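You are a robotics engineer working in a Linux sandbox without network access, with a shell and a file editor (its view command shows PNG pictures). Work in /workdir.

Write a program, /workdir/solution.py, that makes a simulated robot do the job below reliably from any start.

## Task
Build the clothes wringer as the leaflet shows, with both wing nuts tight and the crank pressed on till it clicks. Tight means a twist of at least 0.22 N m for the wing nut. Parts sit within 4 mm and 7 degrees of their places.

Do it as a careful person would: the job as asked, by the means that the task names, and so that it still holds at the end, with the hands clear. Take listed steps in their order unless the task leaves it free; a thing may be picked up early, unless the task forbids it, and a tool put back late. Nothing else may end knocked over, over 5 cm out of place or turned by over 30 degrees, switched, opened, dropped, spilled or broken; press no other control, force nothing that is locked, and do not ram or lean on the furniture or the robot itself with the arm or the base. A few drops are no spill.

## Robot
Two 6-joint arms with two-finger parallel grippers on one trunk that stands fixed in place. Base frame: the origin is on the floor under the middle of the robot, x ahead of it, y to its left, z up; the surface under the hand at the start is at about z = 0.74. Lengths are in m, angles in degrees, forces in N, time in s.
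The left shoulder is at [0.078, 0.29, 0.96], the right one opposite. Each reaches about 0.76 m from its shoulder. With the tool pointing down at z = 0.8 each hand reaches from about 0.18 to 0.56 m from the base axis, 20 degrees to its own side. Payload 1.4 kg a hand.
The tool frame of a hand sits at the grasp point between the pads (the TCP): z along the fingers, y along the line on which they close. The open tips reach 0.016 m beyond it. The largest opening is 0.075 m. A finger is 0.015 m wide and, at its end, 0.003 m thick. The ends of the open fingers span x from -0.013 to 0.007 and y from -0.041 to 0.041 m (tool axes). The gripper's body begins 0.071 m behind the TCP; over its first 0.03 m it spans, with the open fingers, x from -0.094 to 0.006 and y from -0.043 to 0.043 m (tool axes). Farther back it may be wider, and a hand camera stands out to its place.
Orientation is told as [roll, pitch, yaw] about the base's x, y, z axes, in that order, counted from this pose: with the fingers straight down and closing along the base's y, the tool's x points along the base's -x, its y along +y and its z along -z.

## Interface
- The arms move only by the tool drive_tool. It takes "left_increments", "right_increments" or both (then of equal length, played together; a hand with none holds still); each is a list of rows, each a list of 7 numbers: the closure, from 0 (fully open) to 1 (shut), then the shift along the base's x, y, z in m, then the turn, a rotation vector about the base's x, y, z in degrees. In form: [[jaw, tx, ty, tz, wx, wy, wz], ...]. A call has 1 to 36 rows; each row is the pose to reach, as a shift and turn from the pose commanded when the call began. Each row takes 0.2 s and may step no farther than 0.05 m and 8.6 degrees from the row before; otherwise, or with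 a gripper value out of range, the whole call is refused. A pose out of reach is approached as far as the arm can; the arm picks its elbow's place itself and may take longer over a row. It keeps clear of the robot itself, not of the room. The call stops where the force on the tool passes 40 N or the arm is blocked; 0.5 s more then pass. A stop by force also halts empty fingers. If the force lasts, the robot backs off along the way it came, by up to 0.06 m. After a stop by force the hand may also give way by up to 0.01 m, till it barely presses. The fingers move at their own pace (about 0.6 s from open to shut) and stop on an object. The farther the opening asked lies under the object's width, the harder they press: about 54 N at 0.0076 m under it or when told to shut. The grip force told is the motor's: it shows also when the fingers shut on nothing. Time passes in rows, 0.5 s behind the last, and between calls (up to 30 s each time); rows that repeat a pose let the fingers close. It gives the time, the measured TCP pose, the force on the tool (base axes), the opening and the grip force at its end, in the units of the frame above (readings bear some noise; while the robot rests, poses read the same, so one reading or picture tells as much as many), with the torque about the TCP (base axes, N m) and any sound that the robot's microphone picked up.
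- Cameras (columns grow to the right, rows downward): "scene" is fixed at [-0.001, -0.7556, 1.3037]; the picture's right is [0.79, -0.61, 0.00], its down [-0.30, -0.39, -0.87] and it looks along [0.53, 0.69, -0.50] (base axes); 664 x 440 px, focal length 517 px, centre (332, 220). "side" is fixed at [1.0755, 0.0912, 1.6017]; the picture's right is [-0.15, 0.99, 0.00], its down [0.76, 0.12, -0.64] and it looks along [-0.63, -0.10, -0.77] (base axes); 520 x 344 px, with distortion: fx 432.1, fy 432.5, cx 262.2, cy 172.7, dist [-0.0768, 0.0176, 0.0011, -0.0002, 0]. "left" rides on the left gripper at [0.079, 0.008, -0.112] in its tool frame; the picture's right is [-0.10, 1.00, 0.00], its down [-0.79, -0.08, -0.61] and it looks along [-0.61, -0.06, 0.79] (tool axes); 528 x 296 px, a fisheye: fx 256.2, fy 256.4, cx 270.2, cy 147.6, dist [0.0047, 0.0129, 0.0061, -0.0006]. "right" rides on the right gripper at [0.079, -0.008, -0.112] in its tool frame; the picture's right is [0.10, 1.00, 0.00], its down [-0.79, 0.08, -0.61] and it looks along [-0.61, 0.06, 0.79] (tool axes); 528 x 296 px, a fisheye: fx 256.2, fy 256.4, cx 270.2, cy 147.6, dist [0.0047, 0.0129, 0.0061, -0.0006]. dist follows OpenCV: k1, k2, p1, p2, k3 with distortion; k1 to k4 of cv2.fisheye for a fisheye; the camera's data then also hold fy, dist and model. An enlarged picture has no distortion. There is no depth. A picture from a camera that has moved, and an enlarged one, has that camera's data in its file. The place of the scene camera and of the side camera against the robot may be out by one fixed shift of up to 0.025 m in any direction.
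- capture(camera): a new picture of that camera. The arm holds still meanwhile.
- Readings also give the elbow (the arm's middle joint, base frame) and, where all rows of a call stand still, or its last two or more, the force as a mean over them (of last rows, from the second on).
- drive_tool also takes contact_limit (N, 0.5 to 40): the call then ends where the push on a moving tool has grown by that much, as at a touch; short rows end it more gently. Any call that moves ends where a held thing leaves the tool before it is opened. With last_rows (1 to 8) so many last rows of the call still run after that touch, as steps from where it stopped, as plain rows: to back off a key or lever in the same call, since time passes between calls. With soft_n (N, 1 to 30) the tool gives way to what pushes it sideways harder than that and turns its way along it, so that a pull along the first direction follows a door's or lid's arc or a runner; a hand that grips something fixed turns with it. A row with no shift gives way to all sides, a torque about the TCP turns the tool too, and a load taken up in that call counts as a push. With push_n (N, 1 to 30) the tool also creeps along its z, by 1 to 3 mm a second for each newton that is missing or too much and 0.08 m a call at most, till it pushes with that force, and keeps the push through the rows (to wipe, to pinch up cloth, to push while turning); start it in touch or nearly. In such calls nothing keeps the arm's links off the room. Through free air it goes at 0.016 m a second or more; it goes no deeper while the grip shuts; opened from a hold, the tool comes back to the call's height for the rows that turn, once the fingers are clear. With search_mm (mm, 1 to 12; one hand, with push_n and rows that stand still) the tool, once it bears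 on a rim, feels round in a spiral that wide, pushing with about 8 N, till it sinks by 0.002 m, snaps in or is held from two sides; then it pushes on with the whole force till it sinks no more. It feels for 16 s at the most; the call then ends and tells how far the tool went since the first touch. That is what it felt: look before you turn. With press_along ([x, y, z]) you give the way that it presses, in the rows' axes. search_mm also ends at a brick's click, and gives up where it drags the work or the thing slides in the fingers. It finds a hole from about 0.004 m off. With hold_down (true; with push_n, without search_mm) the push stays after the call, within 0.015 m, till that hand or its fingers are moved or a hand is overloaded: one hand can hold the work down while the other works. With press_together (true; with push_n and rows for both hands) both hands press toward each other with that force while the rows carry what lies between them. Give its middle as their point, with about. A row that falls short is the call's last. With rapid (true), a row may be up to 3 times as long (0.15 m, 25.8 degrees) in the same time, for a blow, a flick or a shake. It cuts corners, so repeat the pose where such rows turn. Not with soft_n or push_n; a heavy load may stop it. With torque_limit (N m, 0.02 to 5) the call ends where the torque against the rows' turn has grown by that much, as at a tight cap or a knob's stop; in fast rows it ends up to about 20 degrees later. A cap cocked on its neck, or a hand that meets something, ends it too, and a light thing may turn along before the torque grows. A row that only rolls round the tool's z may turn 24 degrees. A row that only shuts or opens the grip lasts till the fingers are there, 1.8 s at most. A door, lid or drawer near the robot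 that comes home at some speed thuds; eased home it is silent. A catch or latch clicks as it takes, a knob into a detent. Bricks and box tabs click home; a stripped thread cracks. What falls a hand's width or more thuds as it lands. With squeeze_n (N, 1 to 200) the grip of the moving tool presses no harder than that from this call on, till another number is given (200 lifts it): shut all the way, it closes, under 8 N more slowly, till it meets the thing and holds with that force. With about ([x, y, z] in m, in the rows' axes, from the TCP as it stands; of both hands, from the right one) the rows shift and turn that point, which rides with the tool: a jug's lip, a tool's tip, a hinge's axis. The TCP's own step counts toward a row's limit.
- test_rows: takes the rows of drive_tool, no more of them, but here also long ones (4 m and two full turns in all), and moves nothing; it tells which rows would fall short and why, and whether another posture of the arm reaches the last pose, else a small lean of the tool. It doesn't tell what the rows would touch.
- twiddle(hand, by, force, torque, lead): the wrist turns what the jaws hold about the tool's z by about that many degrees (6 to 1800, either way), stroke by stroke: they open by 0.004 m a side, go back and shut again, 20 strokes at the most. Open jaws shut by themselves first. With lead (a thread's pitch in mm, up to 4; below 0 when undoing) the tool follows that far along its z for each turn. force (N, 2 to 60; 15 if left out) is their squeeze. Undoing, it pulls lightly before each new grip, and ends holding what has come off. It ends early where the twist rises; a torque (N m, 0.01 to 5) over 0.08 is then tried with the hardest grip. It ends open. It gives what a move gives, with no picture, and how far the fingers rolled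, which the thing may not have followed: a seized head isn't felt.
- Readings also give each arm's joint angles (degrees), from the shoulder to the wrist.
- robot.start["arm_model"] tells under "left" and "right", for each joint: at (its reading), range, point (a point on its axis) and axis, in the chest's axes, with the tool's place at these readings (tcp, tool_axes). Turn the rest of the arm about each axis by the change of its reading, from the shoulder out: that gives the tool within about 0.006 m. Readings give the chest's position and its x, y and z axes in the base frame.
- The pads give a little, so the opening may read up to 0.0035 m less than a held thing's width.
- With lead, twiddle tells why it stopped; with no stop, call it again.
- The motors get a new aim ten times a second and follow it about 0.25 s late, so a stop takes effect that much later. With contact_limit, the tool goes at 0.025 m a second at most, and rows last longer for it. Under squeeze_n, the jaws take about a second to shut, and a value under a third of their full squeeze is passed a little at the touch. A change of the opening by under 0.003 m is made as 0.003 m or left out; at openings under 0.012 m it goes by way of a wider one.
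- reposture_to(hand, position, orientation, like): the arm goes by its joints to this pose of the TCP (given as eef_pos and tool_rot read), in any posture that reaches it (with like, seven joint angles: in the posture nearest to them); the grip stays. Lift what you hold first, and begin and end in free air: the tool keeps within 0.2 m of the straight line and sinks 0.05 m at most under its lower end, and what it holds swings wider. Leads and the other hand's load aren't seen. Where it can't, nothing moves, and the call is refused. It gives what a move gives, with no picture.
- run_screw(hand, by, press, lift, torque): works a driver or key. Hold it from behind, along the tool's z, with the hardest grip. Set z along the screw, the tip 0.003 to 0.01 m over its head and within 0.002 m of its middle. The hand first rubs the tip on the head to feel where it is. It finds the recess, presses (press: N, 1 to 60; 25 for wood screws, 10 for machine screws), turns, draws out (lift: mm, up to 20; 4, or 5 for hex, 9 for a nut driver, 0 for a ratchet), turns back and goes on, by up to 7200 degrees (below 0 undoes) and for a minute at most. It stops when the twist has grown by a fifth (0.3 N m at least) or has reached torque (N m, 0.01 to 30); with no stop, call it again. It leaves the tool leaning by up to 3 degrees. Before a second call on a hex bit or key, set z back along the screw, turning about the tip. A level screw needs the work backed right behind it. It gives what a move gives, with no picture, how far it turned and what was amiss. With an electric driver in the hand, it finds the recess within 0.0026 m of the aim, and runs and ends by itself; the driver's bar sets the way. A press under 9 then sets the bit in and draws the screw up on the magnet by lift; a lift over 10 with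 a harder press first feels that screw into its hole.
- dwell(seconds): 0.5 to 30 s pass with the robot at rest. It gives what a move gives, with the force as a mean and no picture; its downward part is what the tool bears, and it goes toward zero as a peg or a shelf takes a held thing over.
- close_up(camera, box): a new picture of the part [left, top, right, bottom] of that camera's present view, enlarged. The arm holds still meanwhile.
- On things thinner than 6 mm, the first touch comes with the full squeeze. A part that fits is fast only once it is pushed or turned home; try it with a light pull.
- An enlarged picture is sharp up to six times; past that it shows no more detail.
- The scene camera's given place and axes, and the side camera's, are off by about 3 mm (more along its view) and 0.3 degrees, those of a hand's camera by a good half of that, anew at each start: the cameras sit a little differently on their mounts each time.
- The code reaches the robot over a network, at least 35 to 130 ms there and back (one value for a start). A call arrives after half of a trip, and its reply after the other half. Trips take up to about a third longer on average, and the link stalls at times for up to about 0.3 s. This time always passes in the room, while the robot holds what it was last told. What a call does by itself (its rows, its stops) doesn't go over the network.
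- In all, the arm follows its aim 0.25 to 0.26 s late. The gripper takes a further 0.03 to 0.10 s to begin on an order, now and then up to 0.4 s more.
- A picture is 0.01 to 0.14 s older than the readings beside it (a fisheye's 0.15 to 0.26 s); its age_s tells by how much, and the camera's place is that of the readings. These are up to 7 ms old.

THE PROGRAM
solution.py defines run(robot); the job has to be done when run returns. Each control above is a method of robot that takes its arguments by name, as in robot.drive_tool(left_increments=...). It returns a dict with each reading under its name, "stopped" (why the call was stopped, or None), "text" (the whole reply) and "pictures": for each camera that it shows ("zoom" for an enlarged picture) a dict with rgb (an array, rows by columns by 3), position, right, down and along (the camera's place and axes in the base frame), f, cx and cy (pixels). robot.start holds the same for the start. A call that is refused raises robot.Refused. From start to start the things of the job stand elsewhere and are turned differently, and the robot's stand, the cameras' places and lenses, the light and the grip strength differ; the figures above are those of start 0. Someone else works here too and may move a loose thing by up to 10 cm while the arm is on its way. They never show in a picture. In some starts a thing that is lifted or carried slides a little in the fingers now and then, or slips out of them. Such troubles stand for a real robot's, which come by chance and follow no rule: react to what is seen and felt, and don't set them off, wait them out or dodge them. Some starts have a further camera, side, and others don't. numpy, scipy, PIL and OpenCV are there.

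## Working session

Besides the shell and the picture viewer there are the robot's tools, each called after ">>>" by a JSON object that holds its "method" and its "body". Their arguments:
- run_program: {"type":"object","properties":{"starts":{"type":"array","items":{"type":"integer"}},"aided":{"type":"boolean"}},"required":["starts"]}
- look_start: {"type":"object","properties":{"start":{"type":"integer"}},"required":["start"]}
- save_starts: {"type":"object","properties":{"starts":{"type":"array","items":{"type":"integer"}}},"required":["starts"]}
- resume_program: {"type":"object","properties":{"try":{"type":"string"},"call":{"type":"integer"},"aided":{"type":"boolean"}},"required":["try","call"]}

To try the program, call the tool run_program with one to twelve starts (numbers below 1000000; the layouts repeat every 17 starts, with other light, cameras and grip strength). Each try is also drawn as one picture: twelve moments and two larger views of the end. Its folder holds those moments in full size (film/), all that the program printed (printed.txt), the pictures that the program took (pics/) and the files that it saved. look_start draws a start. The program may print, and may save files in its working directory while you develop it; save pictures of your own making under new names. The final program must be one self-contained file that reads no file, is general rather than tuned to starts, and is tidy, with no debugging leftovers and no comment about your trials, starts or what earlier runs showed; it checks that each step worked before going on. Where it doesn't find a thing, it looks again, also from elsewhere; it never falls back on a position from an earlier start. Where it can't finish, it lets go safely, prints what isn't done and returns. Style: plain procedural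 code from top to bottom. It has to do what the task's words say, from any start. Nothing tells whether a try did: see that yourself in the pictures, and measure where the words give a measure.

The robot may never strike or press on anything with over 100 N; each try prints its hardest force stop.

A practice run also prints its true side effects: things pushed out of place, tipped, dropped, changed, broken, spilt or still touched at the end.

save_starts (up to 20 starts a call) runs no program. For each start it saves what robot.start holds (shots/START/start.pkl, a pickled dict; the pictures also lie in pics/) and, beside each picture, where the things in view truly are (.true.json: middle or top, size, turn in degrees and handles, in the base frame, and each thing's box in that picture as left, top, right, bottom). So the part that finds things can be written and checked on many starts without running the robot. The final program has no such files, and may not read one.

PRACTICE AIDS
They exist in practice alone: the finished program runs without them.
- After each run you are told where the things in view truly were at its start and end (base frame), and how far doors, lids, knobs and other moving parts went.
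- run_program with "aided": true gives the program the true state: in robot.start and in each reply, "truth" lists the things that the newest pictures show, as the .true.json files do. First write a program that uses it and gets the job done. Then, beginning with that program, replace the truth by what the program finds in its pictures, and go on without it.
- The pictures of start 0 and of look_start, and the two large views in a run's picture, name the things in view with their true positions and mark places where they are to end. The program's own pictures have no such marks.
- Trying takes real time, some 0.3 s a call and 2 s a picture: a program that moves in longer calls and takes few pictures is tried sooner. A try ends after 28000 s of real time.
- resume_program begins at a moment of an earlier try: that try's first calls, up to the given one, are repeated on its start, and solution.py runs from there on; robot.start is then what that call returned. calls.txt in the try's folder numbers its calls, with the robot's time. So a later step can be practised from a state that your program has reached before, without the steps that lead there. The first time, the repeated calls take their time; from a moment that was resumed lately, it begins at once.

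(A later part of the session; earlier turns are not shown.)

```bash
cd /workdir; cat src/85_handling.py src/89_crank.py
```

```text
# ---------------------------------------------------------------- taking and passing on

def middle_of(thing):
    return apply(place_of(thing), thing.model.centre)


def in_fingers(thing):
    return thing.holder in cell.arms and thing.holder.width > max(thing.width - 5 * MM, 0.6 * MM)


def lose(thing, why):
    """Gives up on a part's pose, to look for the part anew, unless a hand still has it."""
    if not in_fingers(thing):
        forget(thing)
    raise RuntimeError(f'the {thing.kind} {why}')


def likeness(view, thing, model, place):
    screens = bodies_of(other for other in cell.things if other is not thing)
    fit = register(view, (model, place), middle_of(thing), spread_of(4 * MM, 3), screens, 2)
    return fit.count * (fit.score - 0.2)


def find_spin(view, thing):
    """Gives a spring the coil whose spin about its axis fits its close views best."""
    thing.spins += [likeness(view, thing, coil, thing.pose) for coil in COILS]
    thing.model = COILS[np.argmax(2 * thing.spins + np.roll(thing.spins, 1) + np.roll(thing.spins, -1))]


def find_side(view, thing):
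    """Finds out on which wing a nut rests, or which way up a bottom bearing is; these look much alike."""
    turns = [turn(Z, 38), turn(Z, -38)] if thing.kind == 'wing nut' else [about(pose(thing.model.centre), turn(X, 180))]
    place = max((thing.pose @ motion for motion in turns), key=lambda place: likeness(view, thing, thing.model, place))
    if likeness(view, thing, thing.model, place) > likeness(view, thing, thing.model, thing.pose) + 5:
        thing.pose = place


def look_at_grip(arm, thing):
    """Looks at the part where the fingers are, or are going. Tells whether it is there."""
    if thing.kind in SMALL_PARTS:
        view = snap(arm, middle_of(thing), 0.05)
    else:
        view = snap(arm, apply(true_pose(arm), 0.02 * Z), 0.08 if thing.kind == 'crank' else 0.2)
    if thing.kind == 'spring' and thing.holder is None:
        find_spin(view, thing)
    if thing.kind in ('wing nut', 'bottom bearing') and thing.holder is None:
        find_side(view, thing)
    return observe(view, thing)


def open_jaws(arm, tool, width):
    """Opens the jaws beyond a width, as far as they would have room at a pose."""
    def room(opening):
        return clearance(gripper(opening), tool[None], surroundings(arm))[0]

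    opening = width + 2 * SLACK + MM
    while opening < width + 0.022 and room(opening + 3 * MM) > min(2.5 * MM, room(opening) + 0.5 * MM):
        opening += 3 * MM
    set_jaws(arm, opening)


def way_in(arm, tool):
    """The shift, in tool axes, from which the open hand best comes to a pose: in its fingers' plane, with most room."""
    up = unit(tool[2, :3] * (1, 0, 1))
    shifts = [length * way for length in (0.07, 0.05) for way in (-Z, unit(up - Z), up)]
    merits = []
    for shift in shifts:
        postures = postures_for(arm, tool @ pose(np.outer((1, 0.75, 0.5, 0.25), shift)))
        room = np.minimum(room_along(arm, postures), (0.01, 0.007, 0.004, 0.003))
        merits.append(room.sum() + MM * min(leeway(postures).min() - 2, 0) - 0.3 * MM * len(merits))
    return shifts[np.argmax(merits)]


def take(arm, thing, grip):
    """Brings the open hand to a grip on a part, looking at the part on the way, and shuts it.

    It stops short if the part turns out to lie so differently that the grip has to be chosen anew. Tells whether it took it.
    """
    def tool(share):
        return place_of(thing) @ grip.poses[0] @ pose(share * back)

    width, back = grip.widths[0], -Z
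    arm.tried.append(tool(0))
    open_jaws(arm, tool(0), width)
    back = way_in(arm, tool(0))
    travel(arm, tool(1))
    if thing.holder in cell.arms:
        take_up(thing, 1.5 * MM, 1)
    else:
        take_up(thing, 4 * MM, 3 if thing.kind in SMALL_PARTS else (0.5, 0.5, 1.5))
    for share, pace, leave in ((0.028 / np.linalg.norm(back), 0.012, 0.02), (0, 0.007, 0.012), (0, 0.007, 0.006)):
        aimed = tool(0)
        if not look_at_grip(arm, thing) and not hidden_from(arm, thing):
            draw_back(arm)
            lose(thing, 'is not where it was')
        length, angle = gap(tool(0), aimed)
        if length > leave or angle > 800 * leave:
            draw_back(arm)
            return False
        if gap(true_pose(arm), tool(share))[0] > 1.5 * MM:
            glide(arm, tool(share), pace=pace)
    shift, spin = difference(inverse(tool(0)) @ true_pose(arm), np.eye(4))
    set_jaws(arm, 0)
    if not width - 4.5 * MM < arm.width < width + 3 * MM or arm.width < 0.6 * MM:
        found = arm.width
        let_go(arm, found)
        lose(thing, f'was missed by the fingers, which shut to {found / MM:.0f} mm')
    thing.holder, thing.width, thing.borne = arm, width, 0.0
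    thing.pose = thing.as_taken = inverse(grip.poses[0] @ pose(shift * (1, 0, 1), rot(spin * Y)))
    return True


def let_go(arm, width):
    """Opens the jaws and draws back. Jaws that have shut on nothing stay shut, or they might spread inside something."""
    if width > 0.6 * MM:
        open_jaws(arm, true_pose(arm), width)
    draw_back(arm)


def draw_back(arm):
    """Draws the hand back in its fingers' plane, by the roomiest of some straight ways, until it is clear."""
    tool = true_pose(arm)
    back, options = -tool[:3, 2], []
    ways = np.array([back, unit(Z + back), Z, unit(Z - X), unit(back - X), -X])
    ways -= np.outer(ways @ tool[:3, 1], tool[:3, 1])
    for way in unit(ways[np.linalg.norm(ways, axis=1) > 0.6]):
        run = pose(np.outer(np.arange(0.008, 0.1, 0.008), way)) @ tool
        postures = postures_for(arm, run)
        room = room_along(arm, postures) + 3 * MM * (leeway(postures) - 1).clip(None, 0)
        for count in range(3, len(run) + 1):
            tightness = ((room[:count] - 5 * MM).clip(None, 0) ** 2).sum() / MM
            options.append((tightness + 8 * max(0.013 - room[count - 1], 0) + 2 * MM * count, run[count - 1]))
    glide(arm, min(options, key=lambda option: option[0])[1], pace=0.008)


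def hidden_from(arm, thing):
    """Whether other things hide most of a part from the hand's camera."""
    screens = bodies_of(other for other in cell.things if other is not thing) + cell.fixtures
    return screened(screens, eye_of(arm), apply(place_of(thing), thing.model.points[::5])).mean() > 0.45


def check_hold(arm, thing):
    """Makes sure that the part is in the hand, and measures how it sits there. One that can't be made out is laid down."""
    if not in_fingers(thing):
        lose(thing, 'has slipped out of the fingers')
    cell.subject = thing
    for thing.pose, scale in ((thing.pose, 1), (thing.pose, 4), (thing.as_taken, 2)):
        set_doubt(SUBJECT_ERRORS, scale ** 2 * spread_of((1.5 * MM, 0.5 * MM, 1.5 * MM), (1, 4, 1), thing.pose[:3, :3].T))
        if hidden_from(arm, thing) or look_at_grip(arm, thing):
            return
    put_away(arm, thing)
    lose(thing, 'is not seen in the hand')


def pick_up(arm, thing, grip):
    park(other_arm(arm))
    if take(arm, thing, grip):
        thing.borne, thing.home = WEIGHTS.get(thing.kind, 0.0), place_of(thing)
        glide(arm, shifted(true_pose(arm), 0.04 * Z), pace=0.012)
        check_hold(arm, thing)


def set_down(arm, thing, place):
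    park(other_arm(arm))
    travel(arm, shifted(place @ inverse(thing.pose), 0.02 * Z))
    check_hold(arm, thing)
    glide(arm, shifted(place @ inverse(thing.pose), 0.5 * MM * Z), pace=0.005)
    thing.pose, thing.holder = place, None
    let_go(arm, thing.width)
    thing.pose = resting(thing.kind, rot(Z, yaw_of(place)), place[:, 3], cell.table + BOARD)


def put_away(arm, thing):
    """Lays a held part down where it was taken from, or else as it hangs at the nearest free spot of the table."""
    movers, tool = gripper(arm.width + 0.02) + [(thing.model, thing.pose)], true_pose(arm)
    level = tool[2, 3] - height_of(movers, tool[None])[0] + cell.table + BOARD + 3 * MM
    spots = block(np.arange(0.3, 0.52, 0.04), np.arange(-0.56, 0.6, 0.04), (level,))
    tools = np.vstack([pose(spots, rotation) for rotation in turned([tool[:3, :3]], -90, 91, 30)])
    tools = tools[leeway(postures_for(arm, tools)) > 3]
    tools = tools[clearance(movers, tools, surroundings(arm), 0.02) > 0.015]
    homes = shifted(thing.home @ symmetries(thing.kind), MM * Z)
    costs = costs_at(arm, grip_on(thing), homes, obstacles_for(thing), cell.table)[0]
    homes = homes[likely(costs, 2 * (thing.home[2, 3] < cell.table + 0.06))] @ inverse(thing.pose)
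    for goal in [*homes, *sorted(tools, key=lambda goal: np.dot(gap(goal, tool), (1, 0.002)))[:5]]:
        postures = route(arm, goal, 400)
        if postures is not None:
            travel(arm, goal, postures)
            hand_over(thing, None)
            return let_go(arm, thing.width)
    raise RuntimeError(f'there is no place to lay the {thing.kind} down')


def pass_on(arm, thing, place, grip):
    taker, width = other_arm(arm), thing.width
    park(taker)
    travel(arm, place @ inverse(thing.pose))
    check_hold(arm, thing)
    if take(taker, thing, grip):
        thing.borne = WEIGHTS.get(thing.kind, 0.0)
        drive(taker, [taker.command])
        let_go(arm, width)
        park(arm)
        check_hold(taker, thing)


def carry_on(thing, seat):
    """Takes a held part one step nearer to its seat: into it, to the other hand, or down for a better grip."""
    arm, grip = thing.holder, grip_on(thing)
    (direct,), (seat.goal,), (seat.height,) = seat_costs(arm, thing, grip, seat)
    if direct > 6:
        onward = onward_costs(thing, seat)
        (staged,), stage = ways_by_stage(arm, thing, grip, onward)
        (passed,), meeting, takes = ways_by_hand(arm, thing, grip, onward)
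        if passed < min(direct - 2, staged):
            return pass_on(arm, thing, meeting[0], takes[0])
        if staged < direct - 2:
            return set_down(arm, thing, stage[0])
    if direct == np.inf:
        return put_away(arm, thing)
    return insert(arm, thing, seat)


# ---------------------------------------------------------------- pressing the crank on
# The right hand's shut fingertips push on the crank's hub while the left hand's hold the frame against them.

FINGERTIPS = np.array([3, 0, 16]) * MM
HUB_BACK = -5.7 * MM * Y
CHEEK = np.array([0, 134.7, 50]) * MM


def find_shaft(seat):
    """Moves the crank's seat onto the grey roller's axis, which has some play in the frame."""
    arm, roller = cell.arms[1], next(thing for thing in cell.things if thing.kind == 'grey roller')
    park(other_arm(arm))
    roller.pose = pose(89.2 * MM * Z)
    take_up(roller, np.array([1.5, 2.5, 0.7]) * MM, (0.2, 0.01, 0.5))
    tip = in_frame(0, -0.155, 0.09)
    for leans, bearings in (((30, 40, 20), (260, 240, 220)), ((70, 60, 50), (220, 200, 240))):
        if look_from(arm, tip, 0.2, directions(leans, bearings)):
            view = snap(arm, tip, 0.06)
            observe(view, cell.frame, 6)
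            observe(view, roller)
    seat.place[[0, 2], 3] = apply(roller.pose, -0.168 * Y)[[0, 2]]
    cell.sounds = ''


def push_pose(arm, point, force):
    """The tool pose, as nearly in line with the force as reach and room allow, with which to push on a point."""
    tools = np.array([tool_pose(point, tilt, yaw_of(cell.frame.pose) - arm.side * yaw, roll) @ pose(-FINGERTIPS)
                      for tilt in range(40, 91, 5) for yaw in range(30, 101, 5) for roll in range(-180, 180, 15)])
    joints = postures_for(arm, tools)
    room = np.minimum.reduce([leeway(joints), leeway(joints + yielding(arm, joints, point, force)),
                              leeway(postures_for(arm, shifted(tools, -0.03 * unit(force))))])
    merits = 40 * tools[:, :3, 2] @ unit(force) - 30 / room.clip(0.1)
    for index in np.argsort(-merits)[:(room > 3).sum()]:
        if room_along(arm, postures_for(arm, shifted(tools[[index]], -0.015 * unit(force))), 0)[0] > 0.009:
            return tools[index]
    raise RuntimeError(f'the {arm.name} hand has no room to push')


def touch(arm, thing, spot, force):
    """Sets the shut fingertips on a spot of the frame or the subject, ready to push with up to that force."""
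    def tool(away):
        return pose(apply(place_of(thing), spot) - away * unit(force), rotation) @ pose(-FINGERTIPS)

    set_jaws(arm, 0)
    rotation = push_pose(arm, apply(place_of(thing), spot), force)[:3, :3]
    travel(arm, tool(0.025))
    for away in (0.012, 0.007, 0.007, 0.007):
        view = snap(arm, apply(place_of(thing), spot), 0.07)
        seen = observe(view, cell.frame, 6)
        if not (seen if thing is cell.frame else observe(view, thing)):
            raise RuntimeError(f'the {thing.kind} is not seen before the fingertips')
        if gap(true_pose(arm), tool(0.007))[0] < 2 * MM:
            break
        settle(arm, tool(away), unit(force), 0.006)
    work(arm, [tool(0)], 0.004)


def push(arm, force):
    arm.thrusts = [(FINGERTIPS, force)]
    return drive(arm, [arm.command] * 3, 0.008)


def clicked():
    return 'snap' in cell.sounds or 'click' in cell.sounds


def press_crank(seat):
    left, right = cell.arms
    way = cell.frame.pose[:3, 1]
    if not clicked():
        touch(left, cell.frame, CHEEK, -16 * way)
        take_up(seat.part, 1.5 * MM, 3)
        touch(right, seat.part, HUB_BACK, 30 * way)
        for arm, force in [(left, -6), (left, -12)] + [(right, force) for force in range(3, 34, 3)]:
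            if push(arm, force * way) or clicked() or np.linalg.norm(arm.force) > 33:
                break
        for arm in (right, left):
            relax(arm)
            glide(arm, shifted(true_pose(arm), 0.03 * arm.side * way), pace=0.008)
    if not clicked():
        raise RuntimeError('the crank did not click')
```

```bash
cd /workdir; cat src/75_grips.py
```

```text
# ---------------------------------------------------------------- choosing grips
# A grip is the tool's pose in the part's frame. Grips and the postures that they ask for are given
# costs, which grow as reach, room or hold get scarce and are infinite where these are lacking.

PAD_SPOT, TIP_SPOT = np.array([(-1, 0, 7), (1.5, 0, 11.5)]) * MM
PAD = np.array([(x, 0, z) for z in np.arange(15, -10, -2) for x in np.arange(5.5, 0.9 * (z - 16), -2)]) * MM
SLACK = 3 * MM
STROKE = 80
NUT_TILTS = [shifted(turn(X, tilt), 5.4 * MM * Z) for tilt in (30, -30)]


def pinches(kind):
    """The ways to pinch a part, in mm: the closing axis, the width, the points between the pads and a cost."""
    spokes = [rot(Y, angle) @ X for angle in range(0, 180, 15)]
    if 'bearing' in kind:
        height = {'bottom bearing': 20, 'tall bearing': 45, 'pinned bearing': 18}[kind]
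        levels = [level for level in (3, 8, 14, 22, 31, 37, 42) if level <= height] + [height - 2] * (height < 25)
        return [(Y, 27, block((-11, -4, 4, 11), (0,), levels), 0), (X, 37.8, block((0,), (-11.6, 11.6), levels[::2]), 2)]
    if 'roller' in kind:
        return [(spoke, 44, block((0,), (-20, 0, 20), (0,)) + out * np.cross(spoke, Y), 0) for spoke in spokes for out in (-4, 4)]
    if kind == 'spring':
        return [(rot(X, 90) @ spoke, 16.6, block((0,), (0,), (4, 10, 20.6, 26.6)), 0) for spoke in spokes]
    if kind in PLANKS:
        width, thickness = (56, 12) if kind == 'bridge' else (46, 10)
        inward, middle = width / 2 - 13, (thickness / 2,)
        return [(X, width, block((0,), (-132, -120, -90, -60, -30, 0, 30, 60, 90, 120, 132), (thickness - 3,)), 0),
                (Z, thickness, block((-inward, inward), (-80, -40, 0, 40, 80), middle), 0),
                (Z, thickness, block((-17, -13, 13, 17), (-131, -125, 125, 131), middle), 0)]
    if kind == 'wing nut':
        return [(X, 35.5, block((0,), (0,), (13, 16)), 1.5), (Y, 4, block((-13.5, 13.5), (0,), (15, 18)), 0),
                (Y, 15.6, block((0,), (0,), (6, 9)), 0.5), (Z, 11, block((-1, 1), (-5.5, 5.5), (5.5,)), 0)]
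    if kind == 'crank':
        return ([(spoke, 21.2, block((0,), (-28, -40), (-54.5,)), spoke[0] ** 2) for spoke in spokes]
                + [(spoke, 21.4, block((0,), (4, 9), (0,)), 0) for spoke in spokes[::2]]
                + [(Y, 5.7, block((0,), (-2.8,), (-22, -30)), 0), (X, 21, block((0,), (-2.8,), (-18, -30)), 0)])
    return [(X, 0.8, block((-49.6, 49.6), (-60, -40, -20, 0, 20, 40, 60), (13, 16)), 0)]


@cache
def grips_of(kind):
    """All grips on a kind of part, with their widths and costs."""
    model = MODELS[kind]
    solid = make_model([corners / MM for corners in model.pieces], 1.2 if kind == 'wing nut' else 9)
    rows = []
    for axis, width, points, cost in pinches(kind):
        first = unit(np.cross(axis, Y if abs(axis[1]) < 0.5 and kind != 'spring' else Z))
        rotations = [rot(axis, angle) @ np.column_stack([np.cross(side * axis, first), side * axis, first])
                     for side in (1, -1) for angle in range(0, 360, 10)]
        spots = [PAD_SPOT] + (kind in ('wing nut', 'spring')) * [TIP_SPOT]
        poses = np.array([pose(point * MM - rotation @ spot, rotation) for spot in spots for point in points for rotation in rotations])
        touch = np.minimum(*(distances(solid, apply(poses, PAD + side * (width / 2 - 0.4) * MM * Y), MM) < 0.3 * MM
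                             for side in (1, -1)))
        area = 4 * touch.sum(1) + 1e-9
        middle = apply(inverse(poses), model.centre[None])[:, 0] - 4 * touch @ PAD / area[:, None]
        costs = cost + 50 / area + (np.linalg.norm(middle, axis=1) / (0.02 if 'roller' in kind else 0.08)) ** 2
        free = clearance(gripper(width * MM + 2 * SLACK), poses, [(solid, np.eye(4))], SLACK) > SLACK - MM
        free &= clearance(gripper(width * MM + 3 * MM)[:2], poses, [(solid, np.eye(4))], SLACK) > 1.3 * MM
        rows += [(place, width * MM, cost) for place, cost, good in zip(poses, costs, free & (area > 25)) if good]
    return SimpleNamespace(**dict(zip(('poses', 'widths', 'costs'), map(np.array, zip(*rows)))))


def some_of(grips, index):
    return SimpleNamespace(poses=grips.poses[index], widths=grips.widths[index], costs=grips.costs[index])


def grip_on(thing):
    """The present grip on a held part, as a set of one."""
    return SimpleNamespace(poses=inverse(thing.pose)[None], widths=np.array([thing.width]), costs=np.zeros(1))


def symmetries(kind):
    """The motions that leave a part the same as far as its use goes."""
    if kind in ('crank', 'grey roller'):
        ends = [np.eye(4)]
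    else:
        ends = [np.eye(4), turn(X if kind == 'spring' else Z, 180)]
    if 'roller' in kind or kind == 'spring':
        spins = [turn(Z if kind == 'spring' else Y, angle) for angle in range(0, 360, 15)]
    elif kind == 'wing nut':
        spins = [turn(Z, angle) for angle in range(0, 180, 10)]
    else:
        spins = [np.eye(4), turn(X, 180)] if kind == 'tall bearing' else [np.eye(4)]
    middle = pose(MODELS[kind].centre * Z * (kind != 'crank'))
    return np.array([middle @ end @ spin @ inverse(middle) for end in ends for spin in spins])


def reach_costs(arm, tools, motions=()):
    """What it costs the arm to reach the tool poses, and these after each of the motions."""
    room = np.min([leeway(postures_for(arm, motion @ tools)) for motion in [np.eye(4), *motions]], axis=0)
    return np.where(room > 2, 8 / (room.clip(2) + 1), np.inf)


def room_costs(tools, widths, obstacles, floor):
    """What the gripper's nearness to the obstacles and the floor costs, with its jaws a little wider than the widths."""
    _, some, back = np.unique(np.column_stack([np.round(tools.reshape(-1, 16), 4) + 0.0, widths]), axis=0,
                              return_index=True, return_inverse=True)
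    tools, widths, room = tools[some], widths[some], np.zeros(len(some))
    for width in np.unique(widths):
        index = np.flatnonzero(widths == width)
        parts = gripper(width + 2 * SLACK)
        room[index] = np.minimum(2 * (height_of(parts[:2], tools[index]) - floor) + MM,
                                 (height_of(parts[2:], tools[index]) - cell.table - BOARD) / 2)
        for movers, share, least in ((parts[:2], 1, 0), (parts[2:], 0.5, 4 * MM), (gripper(width)[:2], 1, 0)):
            index = index[room[index] > 0]
            room[index] = np.minimum(room[index], share * (clearance(movers, tools[index], obstacles, 8 * MM / share + least) - least))
    return np.where(room > 0, 6 * MM / (room.clip(0) + MM), np.inf)[back.ravel()]


def costs_at(arm, grips, places, obstacles, floor, motions=(), extra=0.0):
    """The costs of the grips (rows) on a part at each of the places (columns).

    Without motions to make there, the hand comes along its own axis and leaves upward. Poses that were tried in vain cost more.
    """
    tools = (places[None] @ grips.poses[:, None]).reshape(-1, 4, 4)
    costs = reach_costs(arm, tools, motions or (pose(-0.045 * tools[:, :3, 2]), pose(0.04 * Z)))
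    costs += (extra + np.zeros((len(grips.poses), len(places)))).ravel()
    index = np.flatnonzero(costs < np.inf)
    costs[index] += room_costs(tools[index], np.repeat(grips.widths, len(places))[index], obstacles, floor)
    index = np.flatnonzero(costs < costs.min(initial=np.inf) + 12)
    wrists = link_poses(arm, postures_for(arm, tools[index]))[4]
    costs[index] += np.interp(clearance([(WRIST, np.eye(4))], wrists, obstacles), (0, 2 * MM, 0.012), (1e6, 3, 0))
    costs[costs > 1e3] = np.inf
    for tried in arm.tried:
        costs[index] += 2 * (np.linalg.norm((tools[index] - tried)[:, :3] * (1, 1, 1, 15), axis=(1, 2)) < 0.6)
    return costs.reshape(len(grips.poses), len(places))


def obstacles_for(thing):
    return bodies_of(other for other in cell.things if other is not thing and other.holder not in cell.arms) + cell.fixtures


def floor_under(model, place):
    return np.clip(apply(place, model.corners)[:, 2].min(), cell.table, cell.table + BOARD)


def pick_costs(arm, thing, grips):
    """The robot's platform shouldn't hide the part from the hand's camera.

    A nut that lies on its side would flip over if it were squeezed by its wings' ends.
    """
    place = place_of(thing)
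    flips = (thing.kind == 'wing nut' and abs(place[2, 2]) < 0.7) & (grips.widths > 0.03)
    eyes = apply(place @ grips.poses, [arm.mount[:3, 3] - 0.03 * Z])[:, 0]
    costs = np.where(flips, np.inf, grips.costs) + 5 * hidden(STAND, apply(place, thing.model.centre) - 0.015 * X, eyes)
    return costs + costs_at(arm, grips, place[None], obstacles_for(thing), floor_under(thing.model, place))[:, 0]


def seat_costs(arm, thing, grips, seat):
    """For each grip, the least cost of bringing the part to its seat, its pose there and the height at which to let go.

    A nut's cost is the highest along its first stroke.
    """
    options = [(seat.place @ lean @ symmetry, cost, height) for lean, cost, height in seat.releases for symmetry in symmetries(thing.kind)]
    goals, extras, heights = map(np.array, zip(*options))
    costs = np.full((len(grips.poses), len(options)), np.inf)
    way = cell.frame.pose[:3, :3] @ seat.way
    for height in np.unique(heights):
        columns = np.flatnonzero(heights == height)
        rows = np.flatnonzero(costs.min(1) > extras[columns].min() + 2)
        costs[np.ix_(rows, columns)] = costs_at(
            arm, some_of(grips, rows), shifted(cell.frame.pose @ goals[columns], -height * way), obstacles_for(thing),
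            cell.table, [pose(-way * (seat.mouth + 0.015 - height))], extras[columns])
    if thing.kind == 'wing nut':
        costs = np.max([np.roll(costs, angle // 10, axis=1) for angle in range(0, STROKE + 1, 10)], axis=0)
    return costs.min(1), goals[costs.argmin(1)], heights[costs.argmin(1)]


def likely(costs, count):
    """The indices of up to so many of the cheaper entries, varied but with the very cheapest."""
    order = np.argsort(costs)
    order = order[costs[order] < min(costs.min() + 3, 1e3)]
    return order[np.unique((np.linspace(0, 1, count) ** 1.5 * (len(order) - 1)).astype(int))] if len(order) else order


def stages(thing):
    """The poses in which a small part can be set down with most room: on the parts board, a nut also where large parts lay."""
    grid = block((-33, -15, 5, 30), range(-135, 140, 15), (0,)) * MM
    spots = [apply(other.home, y * Y) for other in held_by(cell.frame) for y in (-0.06, 0.06)
             if thing.kind == 'wing nut' and other.kind in ('drip pan', 'cream roller')]
    count = 4 + len(spots)
    spots += [spot for other in cell.things if other.kind == 'parts board' for spot in apply(other.pose, grid)]
    if thing.kind not in SMALL_PARTS or not spots:
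        return np.zeros((0, 4, 4))
    spots, places = np.array(spots) * (1, 1, 0) + (cell.table + 0.018) * Z, []
    room = np.min([distances(model, apply(inverse(place), spots), 0.05) for model, place in parts_known(but=thing)], axis=0)
    for _ in range(count):
        spot = spots[room.argmax()]
        places += [resting(thing.kind, rest, spot, cell.table + BOARD) for rest in turned([UPRIGHT], 0, 360, 30) if room.max() > 0.028]
        room[np.linalg.norm(spots - spot, axis=1) < 0.08] = 0
    return np.array(places).reshape(-1, 4, 4)


def meeting_places(thing):
    """The poses in free air in which a part can go from one hand to the other."""
    rolls = range(0, 360, 45) if thing.kind == 'crank' or thing.kind in SMALL_PARTS else (0, 45, -45)
    places = np.array([pose(point, rotation) @ pose(-thing.model.centre)
                       for point in block((0.3, 0.38), (-0.1, 0, 0.1), (cell.table + 0.15, cell.table + 0.27))
                       for rotation in turned([rot(Y, roll) for roll in rolls], 0, 360, 30)])
    return places[clearance([(thing.model, np.eye(4))], places, obstacles_for(thing), 0.04) > 0.035]


def onward_costs(thing, seat):
    """For each arm, what each grip on the part costs from when it is taken until the part is in its seat.

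    An arm that can't reach the seat of a large part may still hold the part while the other takes a better grip.
    """
    grips = grips_of(thing.kind)
    onward = {arm.name: grips.costs + seat_costs(arm, thing, grips, seat)[0] for arm in cell.arms}
    for arm in cell.arms:
        if thing.kind in LARGE_PARTS and onward[arm.name].min() == np.inf:
            index = likely(grips.costs, 40)
            onward[arm.name][index] = grips.costs[index] + ways_by_hand(arm, thing, some_of(grips, index), onward)[0]
    return onward


def ways_by_stage(arm, thing, grips, onward):
    """For each grip, the least cost of setting the part down and taking it anew, and where to do so.

    A nut may be let go tilted, for it falls onto its foot.
    """
    places, obstacles, floor = stages(thing), obstacles_for(thing), cell.table + BOARD
    after = np.full(len(places), np.inf)
    for taker in cell.arms if len(places) else ():
        index = likely(onward[taker.name], 150)
        costs = costs_at(taker, some_of(grips_of(thing.kind), index), places, obstacles, floor)
        after = np.vstack([after, costs + onward[taker.name][index, None]]).min(0)
    if not (after < np.inf).any():
        return np.full(len(grips.poses), np.inf), None
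    if thing.kind == 'wing nut':
        places = np.vstack([places] + [places @ tilt for tilt in NUT_TILTS])
        after = np.r_[after, after + 1, after + 1]
    costs = costs_at(arm, grips, places, obstacles, floor, extra=after + 2.5)
    return costs.min(1), places[costs.argmin(1)]


def ways_by_hand(arm, thing, grips, onward):
    """For each grip, the least cost of passing the part to the other hand, where to do so and that hand's grip."""
    taker, places, obstacles = other_arm(arm), meeting_places(thing), obstacles_for(thing)
    index = likely(onward[taker.name], 60)
    if not len(index):
        return np.full(len(grips.poses), np.inf), None, None
    takes = some_of(grips_of(thing.kind), index)
    given = costs_at(arm, grips, places, obstacles, cell.table + 0.02, extra=5 * (places[:, 2, 3] - cell.table))
    taken = costs_at(taker, takes, places, obstacles, cell.table + 0.02) + onward[taker.name][index, None]
    costs, choices = [], []
    for grip, width, give in zip(grips.poses, grips.widths, given):
        giver = [(model, grip @ pose(-back * Z) @ offset) for model, offset in gripper(width + 0.012) for back in (0, 0.035)]
        room = np.min([clearance(gripper(takes.widths.max() + 0.016), takes.poses @ pose(-back * Z), giver, 0.03)
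                       for back in (0, 0.025, 0.05)], axis=0)
        total = give + taken + np.where(room > 5 * MM, 0.03 / room.clip(MM), np.inf)[:, None]
        for _ in range(8):
            j, k = np.unravel_index(total.argmin(), total.shape)
            if total[j, k] == np.inf or arms_pass(arm, places[k] @ grip, places[k] @ takes.poses[j]):
                break
            total[np.linalg.norm(takes.poses[:, :3, :3] - takes.poses[j, :3, :3], axis=(1, 2)) < 0.5, k] = np.inf
        else:
            total[j, k] = np.inf
        costs.append(total[j, k] + (1 if thing.kind in LARGE_PARTS else 5))
        choices.append((j, k))
    return np.array(costs), places[[k for _, k in choices]], [some_of(takes, [j]) for j, _ in choices]


def arms_pass(arm, tool, other_tool):
    """Whether the wrists and forearms stay clear while the other hand comes along its axis to its pose."""
    ours = arm_bodies(arm, tool, 0.03)
    for back in (0, 0.05):
        theirs = arm_bodies(other_arm(arm), other_tool @ pose(-back * Z), 0.03)
        if min(clearance(a[4:], np.eye(4)[None], b, 0.02)[0] for a, b in ((ours, theirs), (theirs, ours))) < 0.015:
            return False
    return True


def choose_pick(things, seat):
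    """The arm, the part and the grip with which the seat is filled at the least cost."""
    options = []
    for thing in things:
        grips, onward = grips_of(thing.kind), onward_costs(thing, seat)
        for arm in cell.arms:
            picks = pick_costs(arm, thing, grips)
            total = picks + onward[arm.name] - grips.costs
            index = likely(picks, 150)
            if len(index) and total.min() > picks.min() + 6:
                total[index] = np.minimum(total[index], picks[index] + ways_by_stage(arm, thing, some_of(grips, index), onward)[0])
            index = likely(picks, 30)
            if len(index) and total.min() > picks.min() + (5 if thing.kind in LARGE_PARTS else 14):
                total[index] = np.minimum(total[index], picks[index] + ways_by_hand(arm, thing, some_of(grips, index), onward)[0])
            total = np.minimum(total, picks + 100)
            options.append((total.min(), thing, arm, total.argmin()))
    cost, thing, arm, index = min(options, key=lambda option: option[0])
    if cost == np.inf:
        raise RuntimeError(f'no grip on the {seat.kind} is in reach')
    return arm, thing, some_of(grips, [index])
```

```bash
cd /workdir; cat dev/lg.sh; cat dev/dry.sh; for s in 47 51 60; do echo "== $s"; grep -E "^[a-zA-Z]|END|heard" runs/046_start$s/out.txt | uniq -c | cut -c1-200; done
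```

```text
#!/bin/bash
# lg.sh [run] [pattern to drop]
d=$(ls -d /workdir/runs/${1}* | tail -1); echo $d; grep -v -E '^\s+(~|\^|r = f|File "solution.py", line [0-9]+, in (g|run|experiment)$|globals)' $d/out.txt | grep -v -E "${2:-XXXX}" | sed -E 's/ +/ /g; s/\[ /[/g; s/ \]/]/g; s/File "solution.py", //'
#!/bin/bash
# dry.sh a b S1 S2 : dry runs of two layouts
export OMP_NUM_THREADS=1 OPENBLAS_NUM_THREADS=1; a=$1; b=$2; shift; shift
for s in "$@"; do python3 -u /workdir/dev/fake.py $s $a $b > /tmp/f$s.txt 2>&1 & done; wait
for s in "$@"; do echo "--- $s"; grep -v -E " M | settle|took|ended|sits|push|==" /tmp/f$s.txt | cut -c1-120 | sed -E 's/ +/ /g; s/\[ /[/g'; tail -1 /tmp/f$s.txt; done
== 47
      1 bridge: the bridge sits amiss
      1 bridge: the left arm fell short of its goal
      1 wing nut: the wing nut is not where it was
      1 wing nut: the wing nut is not tight
      1 feed board: the feed board sits amiss
      7 feed board: the frame was not found again
      1 Giving up: the feed board could not be fitted
      1 Not done: feed board, crank
      1 [1196 2088s] END wall 3924 cpu 535
== 51
      1 wing nut: the wing nut is not where it was
      7 wing nut: no grip on the wing nut is in reach
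      1 Giving up: the wing nut could not be fitted
      1 Not done: wing nut, feed board, feed board, crank
      1 [720 1268s] END wall 2731 cpu 339
== 60
      1 wing nut: the wing nut is not tight
      8 feed board: the left arm was stopped: a pose was out of reach
      1 Giving up: the feed board could not be fitted
      1 The left hand is not clear: the left arm was stopped: a pose was out of reach
      1 Not done: feed board, feed board, crank
      1 [1025 1733s] END wall 3818 cpu 444
```

```bash
cd /workdir; dev/lg.sh 046_start47 " settle " | awk -F'[][ ]' '$2>=1040 && $2<=1150' | cut -c1-190 | head -170
```

```text
[1040 1783s] fit r feed board 0.87 n137 x1 e61 [-0.7 2.2 0.] [-0.5 -0.1 -0.4]
[1042 1785s] took 9.6 [-0.3 -0.2 0.] [0. 0. 0.]
[1048 1794s] fit r feed board 0.86 n130 x5 e55 [2.3 -1.3 -1.9] [1.7 -0.9 0.4]
[1048 1794s] INSERT r feed board [-56.5 0. 97.] h1 tilt89 yaw-10
[1050 1799s] fit r feed board 0.83 n153 x12 e59 [2.1 -1. -0.9] [-0.1 2.7 -0.6]
[1051 1799s] fit r frame 0.60 n65 x1 e11 [0.7 1.5 -0.9] [0. 0.2 -0.1]
[1051 1799s] fit r frame 0.61 n65 x1 e12 BOLD [-1.7 -1.5 2.1] [-0.1 0. 1.]
[1051 1799s] fit r feed board 0.85 n151 x1 e64 [1.4 -2.9 -0.2] [0.1 0.1 0.5]
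[1051 1799s] M r L32 [-58.1 -0.6 130.4] [0.5 3.4 -0.9] v [3.1 3.6] F [-1. -1. 1.]
[1052 1805s] post l True [-157. 179.2 373.4]
[1053 1805s] fit l frame 0.63 n33 x0 e7 [0. 0.1 -1.] [-0. -0.1 0.1]
[1053 1805s] fit l feed board 0.81 n145 x7 e55 [-3.4 2.2 -0.2] [-0. -0.4 -0.1]
[1053 1805s] M l L32 [-60. 1. 130.6] [0.4 3.2 -1.] v [1. 1.] F [-2. -1. 0.]
[1054 1805s] fit l frame 0.65 n133 x6 e28 [-1.2 -0.2 1.] [0.4 0.1 0.5]
[1054 1805s] fit l feed board 0.73 n151 x1 e46 [-0.5 0.4 0.3] [-0.2 -0.4 -0.]
[1055 1805s] fit l frame 0.67 n108 x4 e26 [0.6 0.5 1.1] [0.1 -0.2 -0.3]
[1055 1805s] fit l feed board 0.86 n207 x3 e90 [-0.5 -0.1 -0.6] [-0.3 -0.7 -0.2]
[1055 1805s] M l L32 [-60.4 1.9 130.2] [0.4 2.9 -1.5] v [0.6 0.5] F [-2. -1. 0.]
[1057 1808s] fit l frame 0.69 n148 x3 e39 [-0.4 -0. 0.4] [0.2 -0. 0.2]
[1057 1808s] fit l feed board 0.74 n157 x0 e51 [0.1 0. -0.] [-0.1 -0.1 -0.]
[1058 1808s] fit l frame 0.65 n130 x1 e29 [0.1 0.6 0.2] [-0.1 0. -0.5]
[1058 1808s] fit l feed board 0.88 n209 x1 e96 [-0.2 -0.2 -0.1] [-0.3 -0.3 -0.1]
[1059 1808s] fit r frame 0.58 n53 x1 e8 [-0.3 0.9 -0.4] [-0.1 0. -0.1]
[1059 1808s] fit r frame 0.55 n39 x8 e2 BOLD [8.3 8.2 -3.2] [-0.1 -0.1 -0.6]
[1059 1808s] fit r feed board 0.87 n151 x0 e68 [0.3 -0.7 -0.] [0.1 0.1 -0.1]
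[1059 1808s] M lr L19 [-58.9 -0.8 117.2] [-0.3 0.5 -0.2] v [0.5 0.5] F [-1. -2. 1.]
[1061 1812s] fit l frame 0.68 n146 x1 e38 [-0.5 -0.3 0.3] [0.1 0.1 0.1]
[1061 1812s] fit l feed board 0.75 n153 x0 e50 [0.1 0.1 -0.5] [-0.1 -0. -0.]
[1062 1812s] fit l frame 0.65 n138 x1 e31 [0.3 0.1 0.2] [0.1 -0.1 -0.2]
[1062 1812s] fit l feed board 0.88 n204 x1 e93 [0.2 -0. -0.6] [-0.3 -0.3 -0.1]
[1063 1812s] fit r frame 0.60 n52 x2 e9 [-0.9 0.3 0.8] [0.1 -0.1 -0.1]
[1063 1812s] fit r frame 0.50 n62 x3 e4 BOLD [-4.8 -3.9 1.2] [-0.2 -0.1 0.3]
[1063 1812s] fit r feed board 0.89 n152 x0 e71 [0.6 -1.3 0.] [0.1 0. -0.1]
[1063 1812s] M lr L19 [-57.4 -0.4 115.1] [-0.2 0.3 -0.1] v [0.5 0.5] F [-1. -2. 1.]
[1065 1815s] fit l frame 0.64 n152 x1 e33 [-0.4 0.2 0.2] [0. 0. 0.1]
[1065 1815s] fit l feed board 0.73 n154 x0 e48 [0.1 0.3 -0.1] [-0.1 -0.1 -0.]
[1066 1815s] fit l frame 0.64 n135 x2 e28 [0.2 0.7 0.2] [-0.1 0. -0.6]
[1066 1815s] fit l feed board 0.89 n202 x0 e94 [0.1 -0.3 -0.2] [-0.2 -0.3 -0.1]
[1067 1815s] fit r frame 0.60 n49 x1 e9 [-0.4 -0. 0.] [0.1 -0. -0.1]
[1067 1815s] fit r frame 0.50 n60 x2 e4 BOLD [-5.1 -1.1 0.9] [0.1 0.1 -1.4]
[1067 1815s] fit r feed board 0.89 n152 x0 e71 [0.5 -1.3 0.] [0.1 0. -0.1]
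[1067 1815s] M lr L19 [-56.7 0. 115.4] [-0.1 -0.2 -0.2] v [0.4 0.5] F [-1. -2. 0.]
[1069 1819s] fit l frame 0.68 n138 x1 e35 [-0.3 0.1 0.6] [0.2 -0. 0.1]
[1069 1819s] fit l feed board 0.76 n156 x0 e52 [-0.3 0.1 -0.2] [-0.1 -0. 0.]
[1070 1819s] fit l frame 0.62 n146 x5 e28 [0.6 -0.3 0.4] [0.1 -0.3 -0.2]
[1070 1819s] fit l feed board 0.88 n204 x1 e93 [-0.1 -0.6 -0.6] [-0.2 -0.2 -0.1]
[1071 1819s] fit r frame 0.56 n66 x3 e8 [-0.8 0.8 0.7] [0.1 -0.2 -0.1]
[1071 1819s] fit r frame 0.51 n55 x3 e4 BOLD [5.1 6.9 1.2] [-0.1 -0.1 -1.1]
[1071 1819s] fit r feed board 0.86 n151 x1 e67 [0.9 -2. 0.1] [0.1 -0. -0.]
[1071 1819s] M lr L5 [-56.5 0.3 103.] [-0.8 0.1 -0.1] v [0.4 0.5] F [-0. -2. 1.]
[1073 1821s] fit l frame 0.67 n141 x3 e35 [0.6 0.1 0.6] [0.2 -0.3 0.1]
[1073 1821s] fit l feed board 0.77 n153 x1 e53 [-0.5 0.2 -0.4] [0. 0. 0.]
[1074 1821s] fit l frame 0.61 n160 x2 e29 [0.2 -0.2 -0.1] [-0.2 -0.3 -0.3]
[1074 1821s] fit l frame 0.72 n158 x5 e46 BOLD [0.3 -0.3 0.] [-0.5 -0. -2.6]
[1074 1821s] fit l feed board 0.90 n196 x1 e94 [-0.2 -0.7 -0.6] [-0. -0.2 -0.]
[1075 1821s] fit r frame 0.40 n80 x34 e-13 [-6.1 4.7 3.] [0.2 0.1 1.3]
[1075 1821s] fit r frame 0.46 n72 x25 e-6 BOLD [-5.9 2.4 4.] [-0.3 -0.2 3.5]
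[1075 1821s] fit r feed board 0.85 n152 x1 e65 [1.2 -2.6 0.1] [0.1 -0. -0.]
[1075 1821s] M lr L5 [-62.9 0.1 99.2] [-1. 0.1 2.3] v [2. 0.9] F [-0. -2. 0.]
[1079 1827s] fit l frame 0.42 n214 x26 e-9 [-7.7 1.5 -3.6] [-0.4 0.1 1.7]
[1079 1827s] fit l frame 0.59 n153 x15 e21 BOLD [7.5 1.5 6.9] [-0.1 0.3 2.4]
[1079 1827s] fit l feed board 0.39 n153 x32 e-15 [-8.3 -0.6 -10.3] [-1.6 -0. 0.7]
[1079 1827s] fit l feed board 0.83 n189 x11 e74 BOLD [-20.5 0.6 -1.5] [0. -0.2 0.1]
[1080 1827s] fit l frame 0.32 n134 x34 e-25 [-1.3 -4. 1.6] [0. -0.4 0.1]
[1080 1827s] fit l frame 0.60 n240 x65 e22 BOLD [-17.4 -8.1 -10.] [0.4 0. 2.6]
[1080 1827s] fit l feed board 0.90 n199 x2 e95 [-0.7 -1.2 1.7] [-0.2 0.1 -0.1]
[1081 1827s] fit r frame 0.28 n150 x22 e-28 [-2.2 3.5 -2.3] [0.1 0.1 0.2]
[1081 1827s] fit r frame 0.59 n114 x10 e16 BOLD [-22. -1.4 -0.2] [-0.2 -0.5 -0.2]
[1081 1827s] fit r feed board 0.84 n89 x3 e36 [-0.7 1.2 1.7] [-0.2 0. -0.1]
[1081 1827s] M lr L0 [-77.3 0.8 97.4] [-0.4 0.1 0.] v [0.6 1.] F 
[1081 1827s] sits False [[-20.8, 0.8, -0.5], [-20.7, 0.8, 1.3]]
[1084 1843s] post l True [-195.2 240.2 256.2]
[1085 1843s] fit l frame 0.33 n97 x42 e-23 [-3.9 0.5 -7.5] [-0. 0.3 0.6]
[1085 1843s] fit l frame 0.59 n117 x6 e17 BOLD [-20. -0.1 0.6] [-0.1 0. 0.2]
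[1086 1843s] fit l frame 0.37 n256 x18 e-19 [4.9 1.2 3.1] [0.3 -0.1 0.3]
[1086 1843s] fit l frame 0.64 n273 x6 e57 BOLD [-18.6 -1. -1.2] [0.1 0.1 0.6]
[1086 1843s] fit l feed board 0.55 n194 x52 e8 [-12.2 -0.9 -3.7] [2. 1.9 1.9]
[1086 1843s] fit l feed board 0.57 n131 x20 e13 BOLD [-11.5 -24.5 -3.9] [1.6 2.4 1.]
[1087 1843s] fit l frame 0.53 n161 x10 e14 [-1.6 -2. -0.7] [-0.3 0. -0.]
[1087 1843s] fit l frame 0.64 n169 x96 e5 BOLD [4.4 -18.7 -11.3] [-0.3 0.2 2.3]
[1087 1843s] fit l feed board 0.30 n307 x48 e-52 [-5.7 -5.4 0.9] [0.4 -0.2 -1.2]
[1087 1843s] fit l feed board 0.46 n225 x41 e-5 BOLD [21.7 26.7 7.2] [0.2 -5.4 -1.5]
[1087 1843s] M l L0 [-64. -0.6 91.7] [0.9 2.1 2.] v [0.7 1.3] F 
[1087 1843s] sits False [[-11.9, -0.7, -3.2], [-3.0, -0.5, -7.3]]
[1088 1850s] post l True [-171.5 34.3 394.3]
[1089 1850s] fit l frame 0.66 n49 x2 e11 [-1.5 -0.2 -1.2] [-0.1 -0.2 0.]
[1090 1850s] fit l frame 0.63 n99 x4 e19 [0.5 0.2 1.] [0. -0.5 0.3]
[1090 1850s] fit l feed board 0.78 n69 x3 e24 [2.4 1.2 1.2] [0.2 -0.9 0.1]
[1091 1850s] fit l frame 0.63 n96 x2 e20 [-0.7 -0. 0.] [-0.3 0. -0.]
[1091 1850s] fit l feed board 0.46 n177 x4 e6 [2.2 1.3 -3.4] [1.9 0.3 1.2]
[1091 1850s] fit l feed board 0.56 n94 x61 e-7 BOLD [-22.2 -14.7 -44.] [2. 1.4 0.6]
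[1091 1850s] M l L0 [-53.7 1.5 97.1] [1.6 -0.5 0.8] v [0.8 0.7] F 
[1091 1850s] sits False [[1.2, 1.4, 3.6], [4.5, 1.5, -3.3]]
[1093 1860s] post r True [-202.8 -143.6 339.1]
[1094 1860s] fit r frame 0.65 n80 x1 e18 [-0.7 1.3 -0.4] [-0. -0. -0.2]
[1095 1860s] fit r frame 0.68 n167 x3 e42 [0.2 -0.6 -0.2] [0. -0.1 0.5]
[1095 1860s] fit r feed board 0.28 n177 x26 e-34 [3.5 -9.3 -4.] [-0.2 -1.3 1.1]
[1095 1860s] fit r feed board 0.38 n120 x35 e-17 BOLD [30.1 -11.3 8.5] [0.1 8.4 -0.7]
[1096 1860s] fit r frame 0.70 n138 x7 e36 [-0.9 -0.3 -1.4] [0. 0.3 0.2]
[1096 1860s] fit r feed board 0.47 n163 x21 e0 [-2. 1.5 -0.3] [1.9 -0.2 -3.5]
[1096 1860s] fit r feed board 0.72 n162 x20 e42 BOLD [-26.9 2.8 -8.1] [-0. -0.8 -0.2]
[1096 1860s] M r L0 [-82.5 3. 88.8] [0. -0.8 -0.3] v [1.5 0.9] F 
[1096 1860s] sits False [[-25.4, 3.0, -8.2], [-26.6, 3.0, -8.2]]
[1096 1860s] fit l feed board 0.46 n193 x8 e5 [-3.6 4.6 -10.1] [0.2 -1.1 2.3]
[1096 1860s] fit l feed board 0.76 n115 x49 e22 [19.8 -9.6 6.7] [1.2 -15.8 0.]
[1096 1860s] fit r feed board 0.59 n165 x22 e20 [3.1 -8.7 -19.6] [-0.9 1.1 -2.]
[1096 1860s] fit l feed board 0.49 n188 x26 e4 [15.3 12.8 8.4] [-1. 3.3 -1.6]
[1096 1860s] fit l feed board 0.78 n112 x45 e25 [15.8 -3.1 9.1] [0.6 -16.9 -0.]
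[1096 1860s] fit r feed board 0.55 n186 x16 e19 [8.6 -0.3 13.7] [0. -0.2 0.8]
[1096 1860s] fit l feed board 0.55 n201 x17 e20 [13.7 8.8 2.3] [0.3 4.5 -0.1]
[1096 1860s] fit l feed board 0.64 n139 x10 e27 [12.5 -1.3 4.1] [-0.1 -1.8 -0.1]
[1096 1860s] fit r feed board 0.62 n188 x10 e34 [10.2 -0.3 6.5] [0.2 3.1 -0.2]
[1096 1860s] fit l feed board 0.68 n206 x25 e45 [-0.4 15.6 9.2] [4.7 7.3 4.1]
[1096 1860s] fit l feed board 0.65 n147 x6 e32 [9.6 3.1 2.4] [-0.4 0.7 -0.3]
[1096 1860s] fit r feed board 0.61 n198 x8 e35 [2.1 -0.6 9.1] [-0.3 6.1 -0.1]
[1096 1860s] fit l feed board 0.68 n206 x25 e45 [-0.4 15.6 9.2] [4.7 7.3 4.1]
[1096 1860s] fit l feed board 0.65 n147 x6 e32 [9.6 3.1 2.4] [-0.4 0.7 -0.3]
[1096 1860s] fit r feed board 0.61 n198 x8 e35 [2.1 -0.6 9.1] [-0.3 6.1 -0.1]
[1096 1860s] fit l feed board 0.68 n206 x25 e45 [-0.4 15.6 9.2] [4.7 7.3 4.1]
[1096 1860s] fit l feed board 0.70 n207 x14 e54 BOLD [-2.1 12.2 11.] [5.4 8.4 4.9]
[1096 1860s] fit l feed board 0.55 n142 x45 e3 [5.7 1.9 2.] [0.5 -0.3 -0.3]
[1096 1860s] fit l feed board 0.70 n131 x35 e25 BOLD [23.7 10.6 19.1] [-2.3 -6.9 -2.8]
[1096 1860s] fit r feed board 0.47 n156 x52 e-10 [-9.2 4.5 -4.9] [-1.5 -0.7 -0.1]
[1096 1860s] fit r feed board 0.64 n141 x40 e17 BOLD [-8.6 -24.8 -25.8] [1. 6.8 1.8]
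[1096 1860s] RECOVER
[1100 1871s] fit l frame 0.58 n81 x0 e13 [-0.2 -0.7 -0.6] [-0.1 0.2 0.1]
[1100 1871s] fit l frame 0.58 n81 x0 e13 BOLD [-0.3 -0.7 -0.6] [-0.1 0.2 0.1]
[1100 1871s] fit l frame 0.58 n62 x19 e3 [25.9 -1.6 1.6] [0.3 -0. 0.8]
[1100 1871s] fit l frame 0.60 n61 x8 e8 BOLD [26.4 -1.7 1.4] [0.3 0.2 0.5]
[1103 1878s] fit l frame 0.58 n73 x1 e12 [-0.6 -2.2 -1.8] [0.1 0.2 0.]
[1103 1878s] fit l frame 0.58 n73 x1 e12 BOLD [-0.5 -2.2 -1.8] [0.1 0.2 0.]
[1103 1878s] fit l frame 0.57 n59 x3 e8 [8.1 -1.1 -3.1] [0.1 0.1 -0.2]
[1103 1878s] fit l frame 0.58 n59 x1 e9 BOLD [7.1 -1.6 -0.5] [0.2 0.3 0.2]
[1107 1888s] fit r frame 0.55 n76 x1 e9 [5.2 1.1 -0.2] [-0.1 -0.2 0.]
[1107 1888s] fit r frame 0.53 n85 x3 e9 BOLD [3.3 0.9 3.9] [-0.2 -0.1 -0.3]
[1107 1888s] fit r frame 0.44 n70 x22 e-6 [24.3 1.1 4.9] [-0.1 -0. -1.2]
[1107 1888s] fit r frame 0.45 n73 x9 e-1 BOLD [22.9 2.3 3.3] [-0.1 0. -2.5]
[1109 1892s] fit r frame 0.59 n68 x0 e11 [0.9 0.2 -0.5] [0. 0.2 0.1]
[1109 1892s] fit r frame 0.59 n68 x0 e12 BOLD [0.9 0.2 -0.5] [0. 0.2 0.1]
[1109 1892s] fit r frame 0.59 n68 x0 e11 [0.4 -0.1 -1.1] [0. 0.1 0.1]
[1109 1892s] fit r frame 0.58 n68 x0 e11 BOLD [0.4 -0.1 -1.1] [0. 0.1 0.1]
[1110 1897s] RECOVER
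[1114 1902s] fit l frame 0.58 n79 x0 e12 [0.4 -0.4 -1.3] [-0.1 0.2 0.2]
[1114 1902s] fit l frame 0.58 n78 x1 e13 BOLD [0.9 -0.6 -2.4] [-0.2 0.1 0.2]
[1114 1902s] fit l frame 0.42 n57 x0 e0 [-2.2 0.4 -1.] [-0.1 0.1 0.3]
[1114 1902s] fit l frame 0.42 n58 x0 e0 BOLD [-2.6 0.4 -0.7] [-0.1 0.1 0.4]
[1117 1908s] fit l frame 0.58 n59 x1 e10 [-1.3 -2.3 -1.7] [-0. 0.2 0.1]
[1117 1908s] fit l frame 0.58 n59 x1 e10 BOLD [-1.2 -2.3 -1.7] [-0. 0.2 0.1]
[1117 1908s] fit l frame 0.58 n44 x3 e6 [11.1 -2.3 -1.3] [-0. -0.3 0.5]
[1117 1908s] fit l frame 0.55 n44 x2 e5 BOLD [12. -1.9 -2.7] [-0. -0.4 0.5]
[1121 1919s] fit r frame 0.56 n79 x1 e11 [5.1 0.5 -1.2] [-0. -0.3 -0.]
[1121 1919s] fit r frame 0.55 n88 x0 e12 BOLD [1.4 0.3 -1.3] [-0.1 0.2 -0.1]
[1121 1919s] fit r frame 0.46 n62 x20 e-4 [22.3 1.9 4.4] [-0.2 -0.1 -1.9]
[1121 1919s] fit r frame 0.48 n60 x8 e1 BOLD [22.7 2.2 3.] [-0.1 -0. -2.2]
[1123 1923s] fit r frame 0.58 n67 x0 e11 [0.7 0.4 -1.1] [0. 0.2 0.1]
[1123 1923s] fit r frame 0.58 n67 x0 e11 BOLD [0.7 0.4 -1.1] [0. 0.2 0.1]
[1123 1923s] fit r frame 0.58 n68 x0 e11 [0.4 -0.1 -1.1] [0. 0.2 0.]
[1123 1923s] fit r frame 0.58 n68 x0 e11 BOLD [0.4 -0.1 -1.1] [0. 0.2 0.]
[1124 1928s] RECOVER
[1128 1933s] fit l frame 0.58 n68 x2 e10 [6. -0.4 -2.8] [-0.1 -0.1 0.3]
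[1128 1933s] fit l frame 0.57 n67 x5 e8 BOLD [7.9 -0.5 -6.4] [-0.1 -0.1 0.4]
[1128 1933s] fit l frame 0.51 n45 x0 e4 [-1.3 0.6 0.2] [-0.2 0. 0.4]
[1128 1933s] fit l frame 0.52 n42 x18 e-2 BOLD [11.5 0.4 -16.8] [-0.1 0. 0.7]
[1131 1940s] fit l frame 0.58 n60 x1 e10 [-1.5 -1.3 -2.2] [-0. 0.3 -0.]
[1131 1940s] fit l frame 0.58 n59 x1 e9 BOLD [-1.4 -1.4 -2.1] [0. 0.2 0.1]
[1131 1940s] fit l frame 0.59 n74 x1 e12 [2.4 -0.7 0.7] [0. -0.2 0.7]
[1131 1940s] fit l frame 0.58 n59 x1 e9 BOLD [0.1 -0. -2.6] [0.1 0.3 0.2]
[1135 1951s] fit r frame 0.55 n81 x1 e10 [4.1 0.8 -1.5] [-0.1 -0.3 0.]
[1135 1951s] fit r frame 0.53 n91 x1 e10 BOLD [0.3 0.6 -1.7] [-0.1 0.2 -0.]
[1135 1951s] fit r frame 0.55 n92 x0 e12 [-0.8 -0.1 0.3] [-0. -0.3 -0.5]
```

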